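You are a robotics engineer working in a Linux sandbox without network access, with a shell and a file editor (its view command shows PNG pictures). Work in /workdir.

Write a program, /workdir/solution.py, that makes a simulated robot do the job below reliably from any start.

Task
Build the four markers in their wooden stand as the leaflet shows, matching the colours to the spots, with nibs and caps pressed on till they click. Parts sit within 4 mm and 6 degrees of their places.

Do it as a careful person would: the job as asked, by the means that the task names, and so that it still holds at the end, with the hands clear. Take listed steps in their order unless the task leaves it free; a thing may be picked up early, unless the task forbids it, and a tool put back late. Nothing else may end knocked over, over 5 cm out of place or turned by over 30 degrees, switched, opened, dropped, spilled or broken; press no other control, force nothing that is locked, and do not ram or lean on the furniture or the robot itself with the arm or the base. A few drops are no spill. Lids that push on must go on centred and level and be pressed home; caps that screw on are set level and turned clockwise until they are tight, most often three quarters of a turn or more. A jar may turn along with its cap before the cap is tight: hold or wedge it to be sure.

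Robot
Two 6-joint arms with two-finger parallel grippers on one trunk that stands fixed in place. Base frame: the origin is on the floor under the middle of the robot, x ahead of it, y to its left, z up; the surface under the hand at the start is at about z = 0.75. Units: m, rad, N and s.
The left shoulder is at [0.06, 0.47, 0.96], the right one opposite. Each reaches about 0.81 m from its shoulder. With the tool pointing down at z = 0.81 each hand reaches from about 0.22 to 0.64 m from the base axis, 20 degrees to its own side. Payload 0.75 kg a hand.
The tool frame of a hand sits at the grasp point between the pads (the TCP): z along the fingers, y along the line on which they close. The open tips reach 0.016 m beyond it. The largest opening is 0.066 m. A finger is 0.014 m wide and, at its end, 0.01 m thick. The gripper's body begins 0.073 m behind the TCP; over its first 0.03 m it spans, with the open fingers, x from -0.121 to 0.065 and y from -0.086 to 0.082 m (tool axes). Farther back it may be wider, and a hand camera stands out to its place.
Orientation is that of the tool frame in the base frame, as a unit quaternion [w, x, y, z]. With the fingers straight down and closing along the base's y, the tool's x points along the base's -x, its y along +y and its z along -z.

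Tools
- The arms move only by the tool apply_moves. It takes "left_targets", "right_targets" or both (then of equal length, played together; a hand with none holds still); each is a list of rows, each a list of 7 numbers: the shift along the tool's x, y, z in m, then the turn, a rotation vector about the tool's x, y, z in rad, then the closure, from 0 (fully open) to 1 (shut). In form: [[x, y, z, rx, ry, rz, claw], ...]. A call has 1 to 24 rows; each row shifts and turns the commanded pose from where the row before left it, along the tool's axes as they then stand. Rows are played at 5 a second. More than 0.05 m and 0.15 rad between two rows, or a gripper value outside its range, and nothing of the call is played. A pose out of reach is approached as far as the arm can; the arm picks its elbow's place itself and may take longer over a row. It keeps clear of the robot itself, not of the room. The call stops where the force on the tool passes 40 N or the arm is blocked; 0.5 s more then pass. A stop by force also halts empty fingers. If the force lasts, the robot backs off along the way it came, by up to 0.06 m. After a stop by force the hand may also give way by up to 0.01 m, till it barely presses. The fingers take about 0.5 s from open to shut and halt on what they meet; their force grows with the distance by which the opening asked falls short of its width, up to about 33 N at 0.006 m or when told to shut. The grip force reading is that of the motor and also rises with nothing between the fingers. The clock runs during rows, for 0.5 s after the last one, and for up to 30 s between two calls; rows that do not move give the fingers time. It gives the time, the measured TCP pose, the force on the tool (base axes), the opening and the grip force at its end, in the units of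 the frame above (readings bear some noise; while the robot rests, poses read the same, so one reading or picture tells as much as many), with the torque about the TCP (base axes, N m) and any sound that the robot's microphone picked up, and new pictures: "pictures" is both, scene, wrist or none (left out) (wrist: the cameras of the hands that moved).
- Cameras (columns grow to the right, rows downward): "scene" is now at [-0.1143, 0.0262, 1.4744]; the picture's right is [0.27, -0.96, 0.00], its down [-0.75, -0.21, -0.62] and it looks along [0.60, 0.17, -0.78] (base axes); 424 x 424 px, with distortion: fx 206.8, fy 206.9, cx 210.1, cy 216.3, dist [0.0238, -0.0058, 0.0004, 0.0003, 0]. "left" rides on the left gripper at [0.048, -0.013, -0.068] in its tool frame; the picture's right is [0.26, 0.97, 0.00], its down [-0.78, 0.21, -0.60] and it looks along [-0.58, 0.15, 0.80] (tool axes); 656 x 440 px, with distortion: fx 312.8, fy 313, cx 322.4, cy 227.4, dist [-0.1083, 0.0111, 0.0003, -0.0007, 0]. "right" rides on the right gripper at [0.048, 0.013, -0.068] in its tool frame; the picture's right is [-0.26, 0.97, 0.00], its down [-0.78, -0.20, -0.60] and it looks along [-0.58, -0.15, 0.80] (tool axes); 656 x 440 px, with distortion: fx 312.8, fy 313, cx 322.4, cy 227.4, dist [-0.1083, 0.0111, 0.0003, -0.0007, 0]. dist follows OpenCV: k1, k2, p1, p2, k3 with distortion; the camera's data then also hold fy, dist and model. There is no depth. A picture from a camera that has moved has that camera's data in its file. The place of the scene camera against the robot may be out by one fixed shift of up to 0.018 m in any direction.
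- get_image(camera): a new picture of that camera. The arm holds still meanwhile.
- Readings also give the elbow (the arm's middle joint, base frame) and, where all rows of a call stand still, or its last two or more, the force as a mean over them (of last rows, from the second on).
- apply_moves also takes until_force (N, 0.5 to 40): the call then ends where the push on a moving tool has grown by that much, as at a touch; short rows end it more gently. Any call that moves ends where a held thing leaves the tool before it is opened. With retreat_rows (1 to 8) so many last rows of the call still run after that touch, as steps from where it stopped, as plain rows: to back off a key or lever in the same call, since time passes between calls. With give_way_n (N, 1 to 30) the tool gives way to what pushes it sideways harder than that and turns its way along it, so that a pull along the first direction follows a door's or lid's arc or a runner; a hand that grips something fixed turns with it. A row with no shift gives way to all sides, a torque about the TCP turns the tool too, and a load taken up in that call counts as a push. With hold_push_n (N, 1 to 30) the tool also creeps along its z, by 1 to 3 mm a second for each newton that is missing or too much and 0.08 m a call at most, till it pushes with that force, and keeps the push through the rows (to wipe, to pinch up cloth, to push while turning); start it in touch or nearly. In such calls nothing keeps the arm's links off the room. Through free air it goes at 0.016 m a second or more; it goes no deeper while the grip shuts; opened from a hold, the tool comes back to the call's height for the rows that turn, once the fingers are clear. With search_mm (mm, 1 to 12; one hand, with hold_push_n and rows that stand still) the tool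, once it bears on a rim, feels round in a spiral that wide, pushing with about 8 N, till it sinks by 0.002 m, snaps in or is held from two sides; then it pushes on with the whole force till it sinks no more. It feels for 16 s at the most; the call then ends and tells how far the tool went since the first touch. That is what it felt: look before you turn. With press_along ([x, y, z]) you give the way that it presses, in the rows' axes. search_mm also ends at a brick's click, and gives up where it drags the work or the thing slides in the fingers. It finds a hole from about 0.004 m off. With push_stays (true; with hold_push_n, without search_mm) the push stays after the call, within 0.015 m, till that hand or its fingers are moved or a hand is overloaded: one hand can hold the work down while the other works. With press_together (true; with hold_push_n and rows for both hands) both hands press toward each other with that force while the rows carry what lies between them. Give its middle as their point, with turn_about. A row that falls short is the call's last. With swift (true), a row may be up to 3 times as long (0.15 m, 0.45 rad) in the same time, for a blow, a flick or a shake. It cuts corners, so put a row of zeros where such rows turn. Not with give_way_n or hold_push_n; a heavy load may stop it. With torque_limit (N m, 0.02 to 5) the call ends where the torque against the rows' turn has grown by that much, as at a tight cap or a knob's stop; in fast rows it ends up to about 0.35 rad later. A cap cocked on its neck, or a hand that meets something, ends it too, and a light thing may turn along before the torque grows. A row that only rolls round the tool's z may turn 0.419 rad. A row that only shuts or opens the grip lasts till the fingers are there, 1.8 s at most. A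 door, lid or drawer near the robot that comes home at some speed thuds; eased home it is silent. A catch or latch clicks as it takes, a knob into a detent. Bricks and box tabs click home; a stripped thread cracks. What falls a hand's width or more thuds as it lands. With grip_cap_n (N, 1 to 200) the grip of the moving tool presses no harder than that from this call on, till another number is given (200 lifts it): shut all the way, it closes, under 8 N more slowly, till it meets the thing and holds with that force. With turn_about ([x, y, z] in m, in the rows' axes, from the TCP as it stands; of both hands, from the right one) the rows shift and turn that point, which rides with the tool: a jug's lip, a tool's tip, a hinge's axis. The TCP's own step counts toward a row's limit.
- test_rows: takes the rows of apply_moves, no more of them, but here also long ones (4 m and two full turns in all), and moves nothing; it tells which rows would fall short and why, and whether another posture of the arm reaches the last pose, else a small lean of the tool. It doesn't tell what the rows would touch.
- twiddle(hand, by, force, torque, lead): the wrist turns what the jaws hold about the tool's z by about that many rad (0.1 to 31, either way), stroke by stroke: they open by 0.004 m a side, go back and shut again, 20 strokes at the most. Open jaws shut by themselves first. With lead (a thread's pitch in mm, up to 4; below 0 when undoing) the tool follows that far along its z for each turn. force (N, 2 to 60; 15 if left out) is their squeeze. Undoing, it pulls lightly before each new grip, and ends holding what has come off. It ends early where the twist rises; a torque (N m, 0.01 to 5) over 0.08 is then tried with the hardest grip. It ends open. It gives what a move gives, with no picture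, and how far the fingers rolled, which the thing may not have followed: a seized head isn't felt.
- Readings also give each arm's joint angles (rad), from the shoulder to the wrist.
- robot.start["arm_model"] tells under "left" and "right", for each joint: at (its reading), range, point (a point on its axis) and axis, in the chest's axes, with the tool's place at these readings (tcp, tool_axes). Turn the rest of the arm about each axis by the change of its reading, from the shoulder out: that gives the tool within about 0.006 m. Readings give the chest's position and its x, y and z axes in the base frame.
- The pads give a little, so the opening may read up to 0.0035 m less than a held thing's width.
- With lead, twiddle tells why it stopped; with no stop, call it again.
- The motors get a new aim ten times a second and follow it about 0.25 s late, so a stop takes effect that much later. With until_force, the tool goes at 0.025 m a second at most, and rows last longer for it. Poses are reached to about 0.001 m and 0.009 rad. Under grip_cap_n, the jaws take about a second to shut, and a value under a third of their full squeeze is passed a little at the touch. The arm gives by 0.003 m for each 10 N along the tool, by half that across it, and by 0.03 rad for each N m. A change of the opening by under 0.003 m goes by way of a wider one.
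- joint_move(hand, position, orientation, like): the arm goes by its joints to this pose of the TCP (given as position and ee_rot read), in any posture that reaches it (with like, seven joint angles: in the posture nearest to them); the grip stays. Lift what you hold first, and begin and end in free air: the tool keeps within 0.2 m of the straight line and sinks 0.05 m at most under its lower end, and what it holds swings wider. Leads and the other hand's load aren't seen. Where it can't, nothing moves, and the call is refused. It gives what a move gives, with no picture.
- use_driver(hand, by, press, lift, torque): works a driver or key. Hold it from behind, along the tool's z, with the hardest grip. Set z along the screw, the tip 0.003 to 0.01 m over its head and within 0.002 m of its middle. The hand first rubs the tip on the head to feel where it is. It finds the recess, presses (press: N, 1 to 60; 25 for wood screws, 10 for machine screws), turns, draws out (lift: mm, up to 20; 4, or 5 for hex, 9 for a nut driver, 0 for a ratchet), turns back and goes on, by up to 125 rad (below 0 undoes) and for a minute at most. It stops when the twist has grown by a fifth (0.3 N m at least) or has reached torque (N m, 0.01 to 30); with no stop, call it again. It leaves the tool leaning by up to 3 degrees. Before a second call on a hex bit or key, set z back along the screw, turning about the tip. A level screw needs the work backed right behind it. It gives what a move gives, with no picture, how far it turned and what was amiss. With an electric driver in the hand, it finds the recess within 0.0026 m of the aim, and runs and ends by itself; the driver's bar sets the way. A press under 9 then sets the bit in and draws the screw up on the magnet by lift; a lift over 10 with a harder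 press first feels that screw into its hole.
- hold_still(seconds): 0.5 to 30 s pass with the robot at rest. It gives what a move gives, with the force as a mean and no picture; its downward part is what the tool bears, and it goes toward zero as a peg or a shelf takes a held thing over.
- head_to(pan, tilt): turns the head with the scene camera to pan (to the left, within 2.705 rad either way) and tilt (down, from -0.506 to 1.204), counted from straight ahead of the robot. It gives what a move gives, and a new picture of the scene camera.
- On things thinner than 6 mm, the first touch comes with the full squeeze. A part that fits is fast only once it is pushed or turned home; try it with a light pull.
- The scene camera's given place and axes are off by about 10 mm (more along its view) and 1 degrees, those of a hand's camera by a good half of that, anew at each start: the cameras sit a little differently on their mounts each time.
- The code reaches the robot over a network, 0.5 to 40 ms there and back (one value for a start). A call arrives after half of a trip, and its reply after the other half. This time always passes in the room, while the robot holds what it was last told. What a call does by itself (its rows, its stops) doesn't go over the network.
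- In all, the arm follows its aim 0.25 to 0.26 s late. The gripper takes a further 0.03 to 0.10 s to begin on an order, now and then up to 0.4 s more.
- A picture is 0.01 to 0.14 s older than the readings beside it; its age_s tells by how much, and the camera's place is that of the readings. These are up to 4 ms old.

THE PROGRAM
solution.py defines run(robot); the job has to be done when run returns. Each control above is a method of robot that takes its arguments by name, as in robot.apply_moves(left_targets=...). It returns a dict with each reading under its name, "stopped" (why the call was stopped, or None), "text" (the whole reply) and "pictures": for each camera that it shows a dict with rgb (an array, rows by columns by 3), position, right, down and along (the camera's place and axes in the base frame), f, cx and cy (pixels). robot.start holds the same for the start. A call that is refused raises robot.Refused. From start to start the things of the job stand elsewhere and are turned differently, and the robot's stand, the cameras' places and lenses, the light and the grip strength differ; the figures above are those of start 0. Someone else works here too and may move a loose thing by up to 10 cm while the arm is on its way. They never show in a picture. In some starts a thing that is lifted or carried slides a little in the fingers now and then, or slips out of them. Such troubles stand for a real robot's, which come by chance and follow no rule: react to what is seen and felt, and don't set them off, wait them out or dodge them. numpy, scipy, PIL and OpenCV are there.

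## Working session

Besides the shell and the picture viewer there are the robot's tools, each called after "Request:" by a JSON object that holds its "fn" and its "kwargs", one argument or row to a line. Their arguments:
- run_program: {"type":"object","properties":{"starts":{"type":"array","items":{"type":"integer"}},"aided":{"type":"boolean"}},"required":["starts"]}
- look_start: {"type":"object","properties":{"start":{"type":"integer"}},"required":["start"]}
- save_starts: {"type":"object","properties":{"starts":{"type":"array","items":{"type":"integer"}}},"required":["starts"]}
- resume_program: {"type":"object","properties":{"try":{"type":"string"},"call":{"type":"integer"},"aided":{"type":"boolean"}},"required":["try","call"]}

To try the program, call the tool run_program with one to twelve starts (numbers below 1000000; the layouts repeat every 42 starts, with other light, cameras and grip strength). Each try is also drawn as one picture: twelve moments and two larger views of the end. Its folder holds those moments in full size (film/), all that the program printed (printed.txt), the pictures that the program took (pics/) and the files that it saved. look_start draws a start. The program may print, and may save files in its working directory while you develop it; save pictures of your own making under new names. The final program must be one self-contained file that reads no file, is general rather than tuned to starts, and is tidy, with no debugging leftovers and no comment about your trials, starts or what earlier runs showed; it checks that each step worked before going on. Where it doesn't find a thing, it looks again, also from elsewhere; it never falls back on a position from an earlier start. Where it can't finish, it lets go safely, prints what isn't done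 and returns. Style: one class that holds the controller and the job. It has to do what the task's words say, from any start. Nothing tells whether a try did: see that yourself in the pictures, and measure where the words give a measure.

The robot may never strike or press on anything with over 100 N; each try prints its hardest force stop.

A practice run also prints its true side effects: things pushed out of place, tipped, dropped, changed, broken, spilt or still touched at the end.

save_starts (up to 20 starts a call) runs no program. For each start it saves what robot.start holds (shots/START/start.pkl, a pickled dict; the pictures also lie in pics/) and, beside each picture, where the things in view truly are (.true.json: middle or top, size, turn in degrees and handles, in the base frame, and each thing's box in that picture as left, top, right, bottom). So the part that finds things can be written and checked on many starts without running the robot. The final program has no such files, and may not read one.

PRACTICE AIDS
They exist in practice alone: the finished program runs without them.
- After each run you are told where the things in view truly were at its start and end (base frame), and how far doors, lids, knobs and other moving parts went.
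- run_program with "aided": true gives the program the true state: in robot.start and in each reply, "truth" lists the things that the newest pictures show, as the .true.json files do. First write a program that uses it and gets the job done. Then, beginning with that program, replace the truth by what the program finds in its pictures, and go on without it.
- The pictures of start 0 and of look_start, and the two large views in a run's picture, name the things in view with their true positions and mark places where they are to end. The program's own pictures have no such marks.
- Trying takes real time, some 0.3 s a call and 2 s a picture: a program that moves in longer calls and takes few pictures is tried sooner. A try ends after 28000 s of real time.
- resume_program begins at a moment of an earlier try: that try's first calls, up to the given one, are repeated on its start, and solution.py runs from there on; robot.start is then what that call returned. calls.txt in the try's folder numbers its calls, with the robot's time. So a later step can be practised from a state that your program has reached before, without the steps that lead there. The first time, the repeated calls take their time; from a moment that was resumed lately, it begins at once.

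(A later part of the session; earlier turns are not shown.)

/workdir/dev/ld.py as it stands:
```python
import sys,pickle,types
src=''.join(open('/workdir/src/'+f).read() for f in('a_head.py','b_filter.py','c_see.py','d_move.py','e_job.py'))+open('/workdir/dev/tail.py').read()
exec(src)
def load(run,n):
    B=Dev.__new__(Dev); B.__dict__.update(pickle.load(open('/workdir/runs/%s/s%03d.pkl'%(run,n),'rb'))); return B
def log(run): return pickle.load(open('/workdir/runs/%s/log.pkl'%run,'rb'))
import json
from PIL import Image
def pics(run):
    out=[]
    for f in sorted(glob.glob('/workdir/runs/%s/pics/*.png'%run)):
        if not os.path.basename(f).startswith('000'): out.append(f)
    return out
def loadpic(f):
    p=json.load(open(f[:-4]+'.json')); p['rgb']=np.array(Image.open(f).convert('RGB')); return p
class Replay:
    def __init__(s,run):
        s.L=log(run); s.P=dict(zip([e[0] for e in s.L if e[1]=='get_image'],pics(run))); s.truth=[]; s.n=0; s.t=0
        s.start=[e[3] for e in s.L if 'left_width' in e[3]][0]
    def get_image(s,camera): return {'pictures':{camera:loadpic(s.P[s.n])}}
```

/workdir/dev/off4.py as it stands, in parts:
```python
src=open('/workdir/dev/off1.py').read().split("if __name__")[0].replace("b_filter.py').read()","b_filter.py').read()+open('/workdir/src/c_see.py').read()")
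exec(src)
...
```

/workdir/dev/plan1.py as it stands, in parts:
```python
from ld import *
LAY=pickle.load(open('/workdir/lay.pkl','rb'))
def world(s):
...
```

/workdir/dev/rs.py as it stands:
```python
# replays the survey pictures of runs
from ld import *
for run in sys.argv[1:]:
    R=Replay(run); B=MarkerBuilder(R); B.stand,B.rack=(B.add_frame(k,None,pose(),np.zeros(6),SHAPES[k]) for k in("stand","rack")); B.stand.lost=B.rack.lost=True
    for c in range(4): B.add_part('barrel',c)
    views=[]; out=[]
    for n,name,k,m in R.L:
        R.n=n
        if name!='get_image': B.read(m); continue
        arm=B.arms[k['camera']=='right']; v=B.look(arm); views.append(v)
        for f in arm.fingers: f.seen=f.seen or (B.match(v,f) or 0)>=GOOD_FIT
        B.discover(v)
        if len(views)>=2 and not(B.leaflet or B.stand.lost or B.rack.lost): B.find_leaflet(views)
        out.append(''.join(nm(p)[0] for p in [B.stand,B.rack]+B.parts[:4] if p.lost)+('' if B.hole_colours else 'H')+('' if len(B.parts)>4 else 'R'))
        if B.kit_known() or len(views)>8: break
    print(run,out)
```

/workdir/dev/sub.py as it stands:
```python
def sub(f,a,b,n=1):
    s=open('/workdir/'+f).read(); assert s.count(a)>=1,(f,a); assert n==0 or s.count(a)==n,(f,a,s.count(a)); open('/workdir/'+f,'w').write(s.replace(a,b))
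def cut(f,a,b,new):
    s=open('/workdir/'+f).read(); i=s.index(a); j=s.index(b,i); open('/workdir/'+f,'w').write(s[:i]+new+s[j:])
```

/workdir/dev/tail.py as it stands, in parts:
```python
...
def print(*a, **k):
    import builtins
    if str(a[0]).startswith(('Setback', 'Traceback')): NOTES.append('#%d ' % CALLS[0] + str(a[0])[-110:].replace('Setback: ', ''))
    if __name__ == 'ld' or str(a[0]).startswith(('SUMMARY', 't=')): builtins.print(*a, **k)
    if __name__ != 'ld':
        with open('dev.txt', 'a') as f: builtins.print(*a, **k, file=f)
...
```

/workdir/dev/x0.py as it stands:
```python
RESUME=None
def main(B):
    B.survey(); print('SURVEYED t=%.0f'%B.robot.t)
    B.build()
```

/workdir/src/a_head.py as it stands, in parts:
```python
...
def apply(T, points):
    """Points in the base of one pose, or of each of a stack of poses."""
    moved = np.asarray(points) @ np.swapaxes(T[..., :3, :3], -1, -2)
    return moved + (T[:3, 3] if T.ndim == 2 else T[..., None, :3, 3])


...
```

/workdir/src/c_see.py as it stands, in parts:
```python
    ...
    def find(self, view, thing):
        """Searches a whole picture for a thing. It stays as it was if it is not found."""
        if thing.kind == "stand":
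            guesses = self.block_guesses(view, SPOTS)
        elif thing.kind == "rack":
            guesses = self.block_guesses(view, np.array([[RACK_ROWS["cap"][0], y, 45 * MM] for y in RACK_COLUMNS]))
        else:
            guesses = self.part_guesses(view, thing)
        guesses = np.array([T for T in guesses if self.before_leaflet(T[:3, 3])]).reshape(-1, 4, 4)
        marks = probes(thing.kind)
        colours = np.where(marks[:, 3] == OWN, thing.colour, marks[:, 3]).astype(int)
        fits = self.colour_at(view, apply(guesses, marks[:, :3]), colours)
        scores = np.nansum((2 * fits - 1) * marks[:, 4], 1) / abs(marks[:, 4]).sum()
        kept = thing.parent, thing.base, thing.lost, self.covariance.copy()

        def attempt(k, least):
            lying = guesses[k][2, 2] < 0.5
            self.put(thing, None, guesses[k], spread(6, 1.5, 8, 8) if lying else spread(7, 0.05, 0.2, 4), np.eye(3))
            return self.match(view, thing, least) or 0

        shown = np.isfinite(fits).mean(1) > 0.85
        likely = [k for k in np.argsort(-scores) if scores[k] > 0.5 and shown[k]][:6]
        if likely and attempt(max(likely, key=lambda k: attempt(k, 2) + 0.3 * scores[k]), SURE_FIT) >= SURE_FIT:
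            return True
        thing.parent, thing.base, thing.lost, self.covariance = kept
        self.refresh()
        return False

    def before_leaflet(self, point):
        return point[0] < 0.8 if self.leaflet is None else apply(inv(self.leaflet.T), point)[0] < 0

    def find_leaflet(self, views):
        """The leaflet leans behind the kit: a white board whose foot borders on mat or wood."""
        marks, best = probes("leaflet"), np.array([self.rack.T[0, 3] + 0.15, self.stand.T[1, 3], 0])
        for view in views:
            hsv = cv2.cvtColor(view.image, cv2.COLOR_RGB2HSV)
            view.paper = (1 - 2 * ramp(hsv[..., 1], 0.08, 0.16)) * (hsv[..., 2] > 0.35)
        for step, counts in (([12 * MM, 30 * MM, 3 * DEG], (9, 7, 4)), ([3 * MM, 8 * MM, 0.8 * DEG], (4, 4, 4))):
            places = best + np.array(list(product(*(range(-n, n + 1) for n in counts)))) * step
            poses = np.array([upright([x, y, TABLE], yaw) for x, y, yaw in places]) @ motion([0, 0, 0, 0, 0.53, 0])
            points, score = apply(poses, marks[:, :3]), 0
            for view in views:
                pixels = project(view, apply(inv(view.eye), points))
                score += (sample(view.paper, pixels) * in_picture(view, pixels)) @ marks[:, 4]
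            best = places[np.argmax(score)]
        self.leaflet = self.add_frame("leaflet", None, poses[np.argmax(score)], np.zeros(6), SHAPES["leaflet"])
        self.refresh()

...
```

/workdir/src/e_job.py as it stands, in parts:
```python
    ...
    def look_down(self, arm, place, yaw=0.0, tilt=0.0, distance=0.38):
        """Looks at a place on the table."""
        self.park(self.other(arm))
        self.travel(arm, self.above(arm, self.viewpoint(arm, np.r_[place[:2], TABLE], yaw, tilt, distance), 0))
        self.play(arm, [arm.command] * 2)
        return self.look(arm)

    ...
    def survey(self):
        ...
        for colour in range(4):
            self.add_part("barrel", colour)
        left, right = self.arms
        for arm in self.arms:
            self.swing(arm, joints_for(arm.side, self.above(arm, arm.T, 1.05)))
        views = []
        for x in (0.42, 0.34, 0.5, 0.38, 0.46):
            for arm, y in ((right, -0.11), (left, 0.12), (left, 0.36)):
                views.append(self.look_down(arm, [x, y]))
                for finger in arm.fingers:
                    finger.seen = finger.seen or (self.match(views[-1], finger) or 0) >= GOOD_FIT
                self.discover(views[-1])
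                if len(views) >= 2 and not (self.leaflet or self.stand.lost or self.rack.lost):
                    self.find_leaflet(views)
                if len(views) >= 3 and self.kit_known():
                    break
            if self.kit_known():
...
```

```bash
cd /workdir/dev; python - <<'E'
from sub import *
import pickle,numpy as np
LAY=pickle.load(open('/workdir/lay.pkl','rb'))
r=[]
for s,L in LAY.items():
    nb=np.array([t['centre'] for t in L if t['name'].endswith('nib')]); y0=nb[:,1].min()+.075
    b=np.array([t['centre'] for t in L if t['name'].endswith('barrel')]); st=[t['centre'] for t in L if 'stand' in t['name']][0]
    r.append([y0,b[:,1].min()-y0,b[:,1].max()-y0,st[1]-y0,st[0]-nb[0,0]])
print(np.min(r,0),np.max(r,0))
sub('src/c_see.py',"if self.before_leaflet(T[:3, 3])]","if self.within_kit(T[:3, 3])]")
cut('src/c_see.py',"        if likely and attempt(","        thing.parent, thing.base, thing.lost, self.covariance = kept","""        if likely:
            best = max(likely, key=lambda k: attempt(k, 2) + 0.3 * scores[k])
            if attempt(best, 0.83 - 0.3 * scores[best]) >= 0.83 - 0.3 * scores[best]:
                return True
""")
cut('src/c_see.py',"    def before_leaflet","    def find_leaflet",'''    def within_kit(self, point):
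        """Other kits lie to both sides, and the leaflet shows pictures of this one."""
        if self.leaflet is None:
            return point[0] < 0.8
        return apply(inv(self.leaflet.T), point)[0] < 0 and -0.25 < point[1] - self.rack.T[1, 3] < 0.7

''')
sub('src/e_job.py',"views.append(self.look_down(arm, [x, y]))","views.append(self.look_down(arm, [x, y], distance=0.37 if len(views) < 3 else 0.32))")
E
python rs.py 018_start0 011_start0; cd ..; dev/mk.sh tail.py x0.py
```

```text
[-0.23   0.395  0.542  0.183 -0.073] [-0.03   0.417  0.566  0.322  0.118]
018_start0 ['sopgbH', 'opgb', 'o', 'o', 'o', '']
011_start0 ['sopgbH', 'opgb', 'o', 'o', 'o', 'o', 'o', '']
```

Request:
{"fn": "run_program", "kwargs": {
  "starts": [0,1],
  "aided": true
}}

```text
start 0: the program ran to its end; ended at 968 s after 673 calls; force stops 0; side effects: none; picture: runs/019_start0/film.png
truly, at the start (base frame, m): marker stand middle [0.46, 0.142, 0.768], turned 144.0 degrees; orange marker barrel middle [0.462, 0.368, 0.775], turned -89.0 degrees; orange ink cartridge middle [0.52, -0.055, 0.802], turned -90.0 degrees; purple marker barrel middle [0.462, 0.473, 0.775], turned -87.0 degrees; purple ink cartridge middle [0.52, -0.155, 0.802], turned -90.0 degrees; green marker barrel middle [0.46, 0.325, 0.775], turned -86.0 degrees; green ink cartridge middle [0.52, -0.005, 0.802], turned -90.0 degrees; blue marker barrel middle [0.464, 0.409, 0.775], turned -87.0 degrees; blue ink cartridge middle [0.52, -0.105, 0.802], turned -90.0 degrees; marker nib middle [0.46, -0.005, 0.797], turned -90.0 degrees; orange round cap middle [0.4, -0.155, 0.789], turned -90.0 degrees; marker nib middle [0.46, -0.055, 0.797], turned -90.0 degrees; purple round cap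 middle [0.4, -0.105, 0.789], turned -90.0 degrees; marker nib middle [0.46, -0.105, 0.797], turned -90.0 degrees; green round cap middle [0.4, -0.055, 0.789], turned -90.0 degrees; marker nib middle [0.46, -0.155, 0.797], turned -90.0 degrees
truly, at the end (base frame, m): marker stand middle [0.462, 0.141, 0.768], turned 144.0 degrees; orange marker barrel middle [0.523, 0.088, 0.802], turned -127.0 degrees; purple marker barrel middle [0.479, 0.119, 0.802], turned -126.0 degrees; green marker barrel middle [0.435, 0.152, 0.802], turned -126.0 degrees; blue marker barrel middle [0.393, 0.183, 0.802], turned -126.0 degrees; marker nib middle [0.435, 0.152, 0.865], turned -141.0 degrees; orange round cap middle [0.523, 0.088, 0.883], turned -82.0 degrees; marker nib middle [0.393, 0.183, 0.865], turned -130.0 degrees; purple round cap middle [0.479, 0.119, 0.883], turned -52.0 degrees; marker nib middle [0.523, 0.088, 0.865], turned -157.0 degrees; green round cap middle [0.435, 0.152, 0.883], turned -52.0 degrees; marker nib middle [0.479, 0.119, 0.865], turned -156.0 degrees; blue round cap middle [0.393, 0.183, 0.883], turned -67.0 degrees; wooden pumpkin middle [0.41, 0.63, 0.775], turned -90.0 degrees; crimper frame middle [0.433, -0.535, 0.803], turned -90.0 degrees; plywood bat middle [0.458, 0.622, 0.772], turned -90.0 degrees
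SUMMARY ['#148 it found no way there; nothing moved', '#304 the purple cartridge did not go in']
t=968 calls=672 cpu=195

start 1: the program ran to its end; ended at 85 s after 71 calls; force stops 0; side effects: none; picture: runs/019_start1/film.png
truly, at the start (base frame, m): marker stand middle [0.362, 0.208, 0.768], turned 16.0 degrees; orange marker barrel middle [0.312, 0.425, 0.775], turned -90.0 degrees; orange ink cartridge middle [0.37, -0.005, 0.802], turned -90.0 degrees; purple marker barrel middle [0.312, 0.516, 0.775], turned -86.0 degrees; purple ink cartridge middle [0.37, -0.105, 0.802], turned -90.0 degrees; green marker barrel middle [0.312, 0.375, 0.775], turned -90.0 degrees; green ink cartridge middle [0.37, 0.045, 0.802], turned -90.0 degrees; blue marker barrel middle [0.312, 0.475, 0.775], turned -90.0 degrees; blue ink cartridge middle [0.37, -0.055, 0.802], turned -90.0 degrees; marker nib middle [0.31, 0.045, 0.797], turned -90.0 degrees; orange round cap middle [0.25, -0.105, 0.789], turned -90.0 degrees; marker nib middle [0.31, -0.005, 0.797], turned -90.0 degrees; purple round cap middle [0.25, -0.055, 0.789], turned -90.0 degrees; marker nib middle [0.31, -0.055, 0.797], turned -90.0 degrees; green round cap middle [0.25, -0.005, 0.789], turned -90.0 degrees; marker nib middle [0.31, -0.105, 0.797], turned -90.0 degrees
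truly, at the end (base frame, m): marker stand middle [0.362, 0.208, 0.768], turned 16.0 degrees; orange marker barrel middle [0.312, 0.425, 0.775], turned -90.0 degrees; orange ink cartridge middle [0.37, -0.005, 0.802], turned -90.0 degrees; purple marker barrel middle [0.312, 0.516, 0.775], turned -86.0 degrees; purple ink cartridge middle [0.37, -0.105, 0.802], turned -90.0 degrees; green marker barrel middle [0.312, 0.375, 0.775], turned -90.0 degrees; green ink cartridge middle [0.37, 0.045, 0.802], turned -90.0 degrees; blue marker barrel middle [0.312, 0.475, 0.775], turned -90.0 degrees; blue ink cartridge middle [0.37, -0.055, 0.802], turned -90.0 degrees; marker nib middle [0.31, 0.045, 0.797], turned -90.0 degrees; orange round cap middle [0.25, -0.105, 0.789], turned -90.0 degrees; marker nib middle [0.31, -0.005, 0.797], turned -90.0 degrees; purple round cap middle [0.25, -0.055, 0.789], turned -90.0 degrees; marker nib middle [0.31, -0.055, 0.797], turned -90.0 degrees; green round cap middle [0.25, -0.005, 0.789], turned -90.0 degrees; marker nib middle [0.31, -0.105, 0.797], turned -90.0 degrees
SUMMARY ['#71 y", line 1107, in survey\n    raise Setback("the kit was not found")\n<run_path>.the kit was not found\n']
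t=85 calls=71 cpu=11
```

View /workdir/runs/019_start0/film.png

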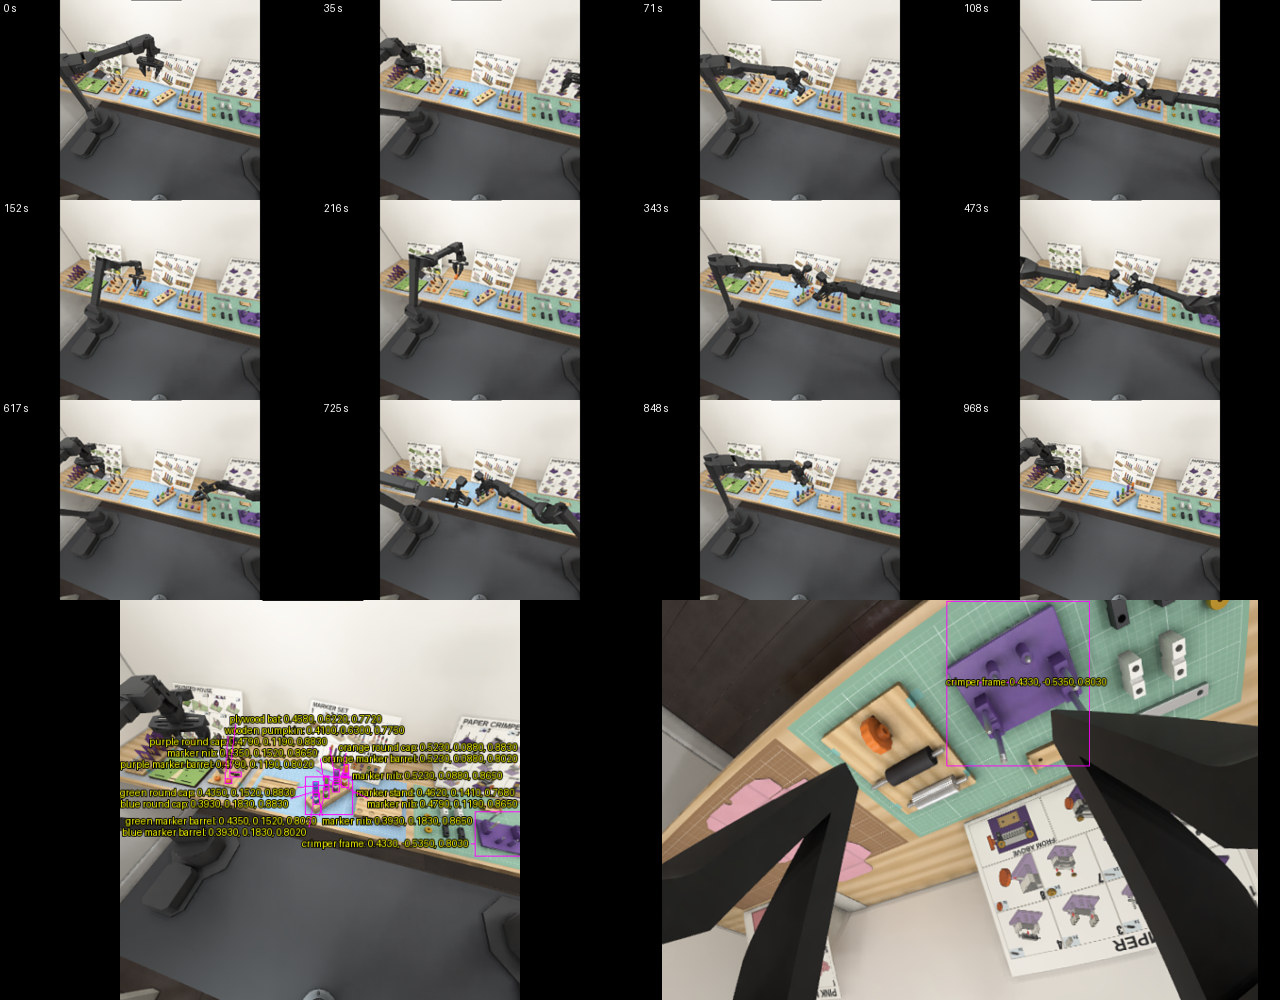

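```bash
cd /workdir; grep -E "MOVE|LOWER|Setback|heard|REGROUP" runs/019_start0/dev.txt | cut -c1-110 | tr '\n' ';' | sed 's/MOVE/\nMOVE/g'; echo; cat > dev/tm.py <<'E'
from ld import *
import collections
for run in sys.argv[1:]:
    L=log(run); C=collections.Counter(); N=collections.Counter(); t=0
    for n,name,k,m in L:
        if 't' not in m: N[name]+=1; continue
        rows=len(k.get('left_targets',k.get('right_targets',[])))
        dt=m['t']-t; t=m['t']; N[name]+=1
        if name=='apply_moves': C['rows']+=rows*.2; C['tail']+=.5; C['am other']+=dt-rows*.2-.5
        else: C[name]+=dt
    print({k:round(v) for k,v in C.items()},dict(N))
E
cd dev; python tm.py 019_start0; cd ..;  ls -l --time-style=full-iso runs/019_start0/s*.pkl | awk '{print $7,$9}' | cut -c1-8,35- | tr '\n' ' '; ls -l --time-style=full-iso runs/019_start0/{log.pkl,film.png} runs/019_start1/{log.pkl,film.png}| awk '{print $7,$9}'
```

```text
MOVE #57 pubarr left tilt 60 h 64 drop 0 hole 1 merit 1.05 t=79;  LOWER #84 est miss [0.6 -1.0];
MOVE #91 blbarr left tilt 60 h 52 drop 0 hole 3 merit 0.99 t=129;  LOWER #124 est miss [0.4 0.5];
MOVE #131 orbarr left tilt 60 h 52 drop 16 hole 0 merit 0.75 t=189;Setback: it found no way there; nothing moved;REGROUP #148;
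MOVE #150 orbarr left tilt 60 h 53 drop 16 hole 0 merit 1.25 t=223;  LOWER #163 est miss [-0.8 0.5];
MOVE #169 grbarr left tilt 60 h 75 drop 0 hole 2 merit 1.09 t=248;  LOWER #199 est miss [-0.2 -0.1];
MOVE #206 grcart left tilt 25 h 87 drop 18 hole 2 merit 1.75 t=302;  LOWER #233 est miss [-0.4 -1.1];
MOVE #243 orcart left tilt 45 h 87 drop 18 hole 0 merit 1.49 t=356;  LOWER #265 est miss [-1.1 -0.2];
MOVE #275 pucart right tilt 55 h 87 drop 18 hole 1 merit 1.28 t=397;  LOWER #300 est miss [-0.2 -0.7];Setback: the purple cartridge did not go in;REGROUP #304;
MOVE #307 pucart right tilt 56 h 86 drop 18 hole 1 merit 1.37 t=447;  LOWER #320 est miss [-1.1 0.4];
MOVE #330 blcart right tilt 55 h 87 drop 18 hole 3 merit 1.27 t=476;  LOWER #365 est miss [1.6 0.4];
MOVE #375 nib right tilt 45 h 26 drop 0 hole 1 merit 0.67 t=540;  LOWER #404 est miss [-0.6 1.4];   #407 None ['heard: snap'];
MOVE #411 nib right tilt 55 h 26 drop 0 hole 0 merit 0.63 t=594;  LOWER #438 est miss [1.4 -0.3];   #443 None ['heard: snap'];
MOVE #447 nib right tilt 45 h 26 drop 0 hole 3 merit 0.55 t=648;  LOWER #482 est miss [2.0 -0.6];   #492 None ['heard: snap'];
MOVE #496 nib right tilt 55 h 26 drop 0 hole 2 merit 0.59 t=726;  LOWER #525 est miss [-0.7 -0.8];   #530 None ['heard: snap'];
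MOVE #534 blcap left tilt 25 h 28 drop 0 hole 3 merit 1.96 t=782;  LOWER #560 est miss [0.4 -0.2];   #564 None ['heard: snap'];
MOVE #568 grcap left tilt 25 h 28 drop 0 hole 2 merit 1.93 t=827;  LOWER #595 est miss [1.0 -0.4];   #599 None ['heard: snap'];
MOVE #603 pucap left tilt 35 h 28 drop 0 hole 1 merit 1.74 t=874;  LOWER #627 est miss [0.4 -0.3];   #631 None ['heard: snap'];
MOVE #635 orcap right tilt 55 h 28 drop 0 hole 0 merit 1.19 t=918;  LOWER #659 est miss [0.2 0.4];   #664 None ['heard: snap'];
{'joint_move': 295, 'rows': 349, 'tail': 170, 'am other': 154} {'joint_move': 162, 'apply_moves': 341, 'get_image': 169}
08:49:37/s057.pkl 08:50:48/s091.pkl 08:51:57/s131.pkl 08:52:30/s148.pkl 08:52:34/s150.pkl 08:53:10/s169.pkl 08:54:22/s206.pkl 08:55:40/s243.pkl 08:56:44/s275.pkl 08:57:48/s304.pkl 08:57:57/s307.pkl 08:58:44/s330.pkl 09:00:19/s375.pkl 09:01:43/s411.pkl 09:03:03/s447.pkl 09:05:12/s496.pkl 09:06:35/s534.pkl 09:07:47/s568.pkl 09:09:02/s603.pkl 09:10:12/s635.pkl 00:00:00.000000000 runs/019_start0/film.png
09:11:31.015353118 runs/019_start0/log.pkl
00:00:00.000000000 runs/019_start1/film.png
08:49:32.691474161 runs/019_start1/log.pkl
```

```bash
cd /workdir; ls; wc -l src/*; cat dev/mk.sh; ls runs | tail -20
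```

```text
crop.py
dev
lay.pkl
lay.py
lay2.py
mont.py
pics
runs
shots
solution.py
src
start0
  431 src/a_head.py
  191 src/b_filter.py
  127 src/c_see.py
  294 src/d_move.py
  248 src/e_job.py
 1291 total
#!/bin/bash
# mk.sh [dev tail files]
cd /workdir/src; cat a_head.py b_filter.py c_see.py d_move.py e_job.py > /workdir/solution.py
for f in "$@"; do cat /workdir/dev/$f >> /workdir/solution.py; done
python -c "import ast;ast.parse(open('/workdir/solution.py').read())"
005_start4
006_start4
007_start4
008_start5
009_start5
009_start9
010_start9
011_start0
012_start0
013_start0
014_start0
015_start0
016_start0
017_start0
018_start0
018_start1
018_start3
018_start5
019_start0
019_start1
```

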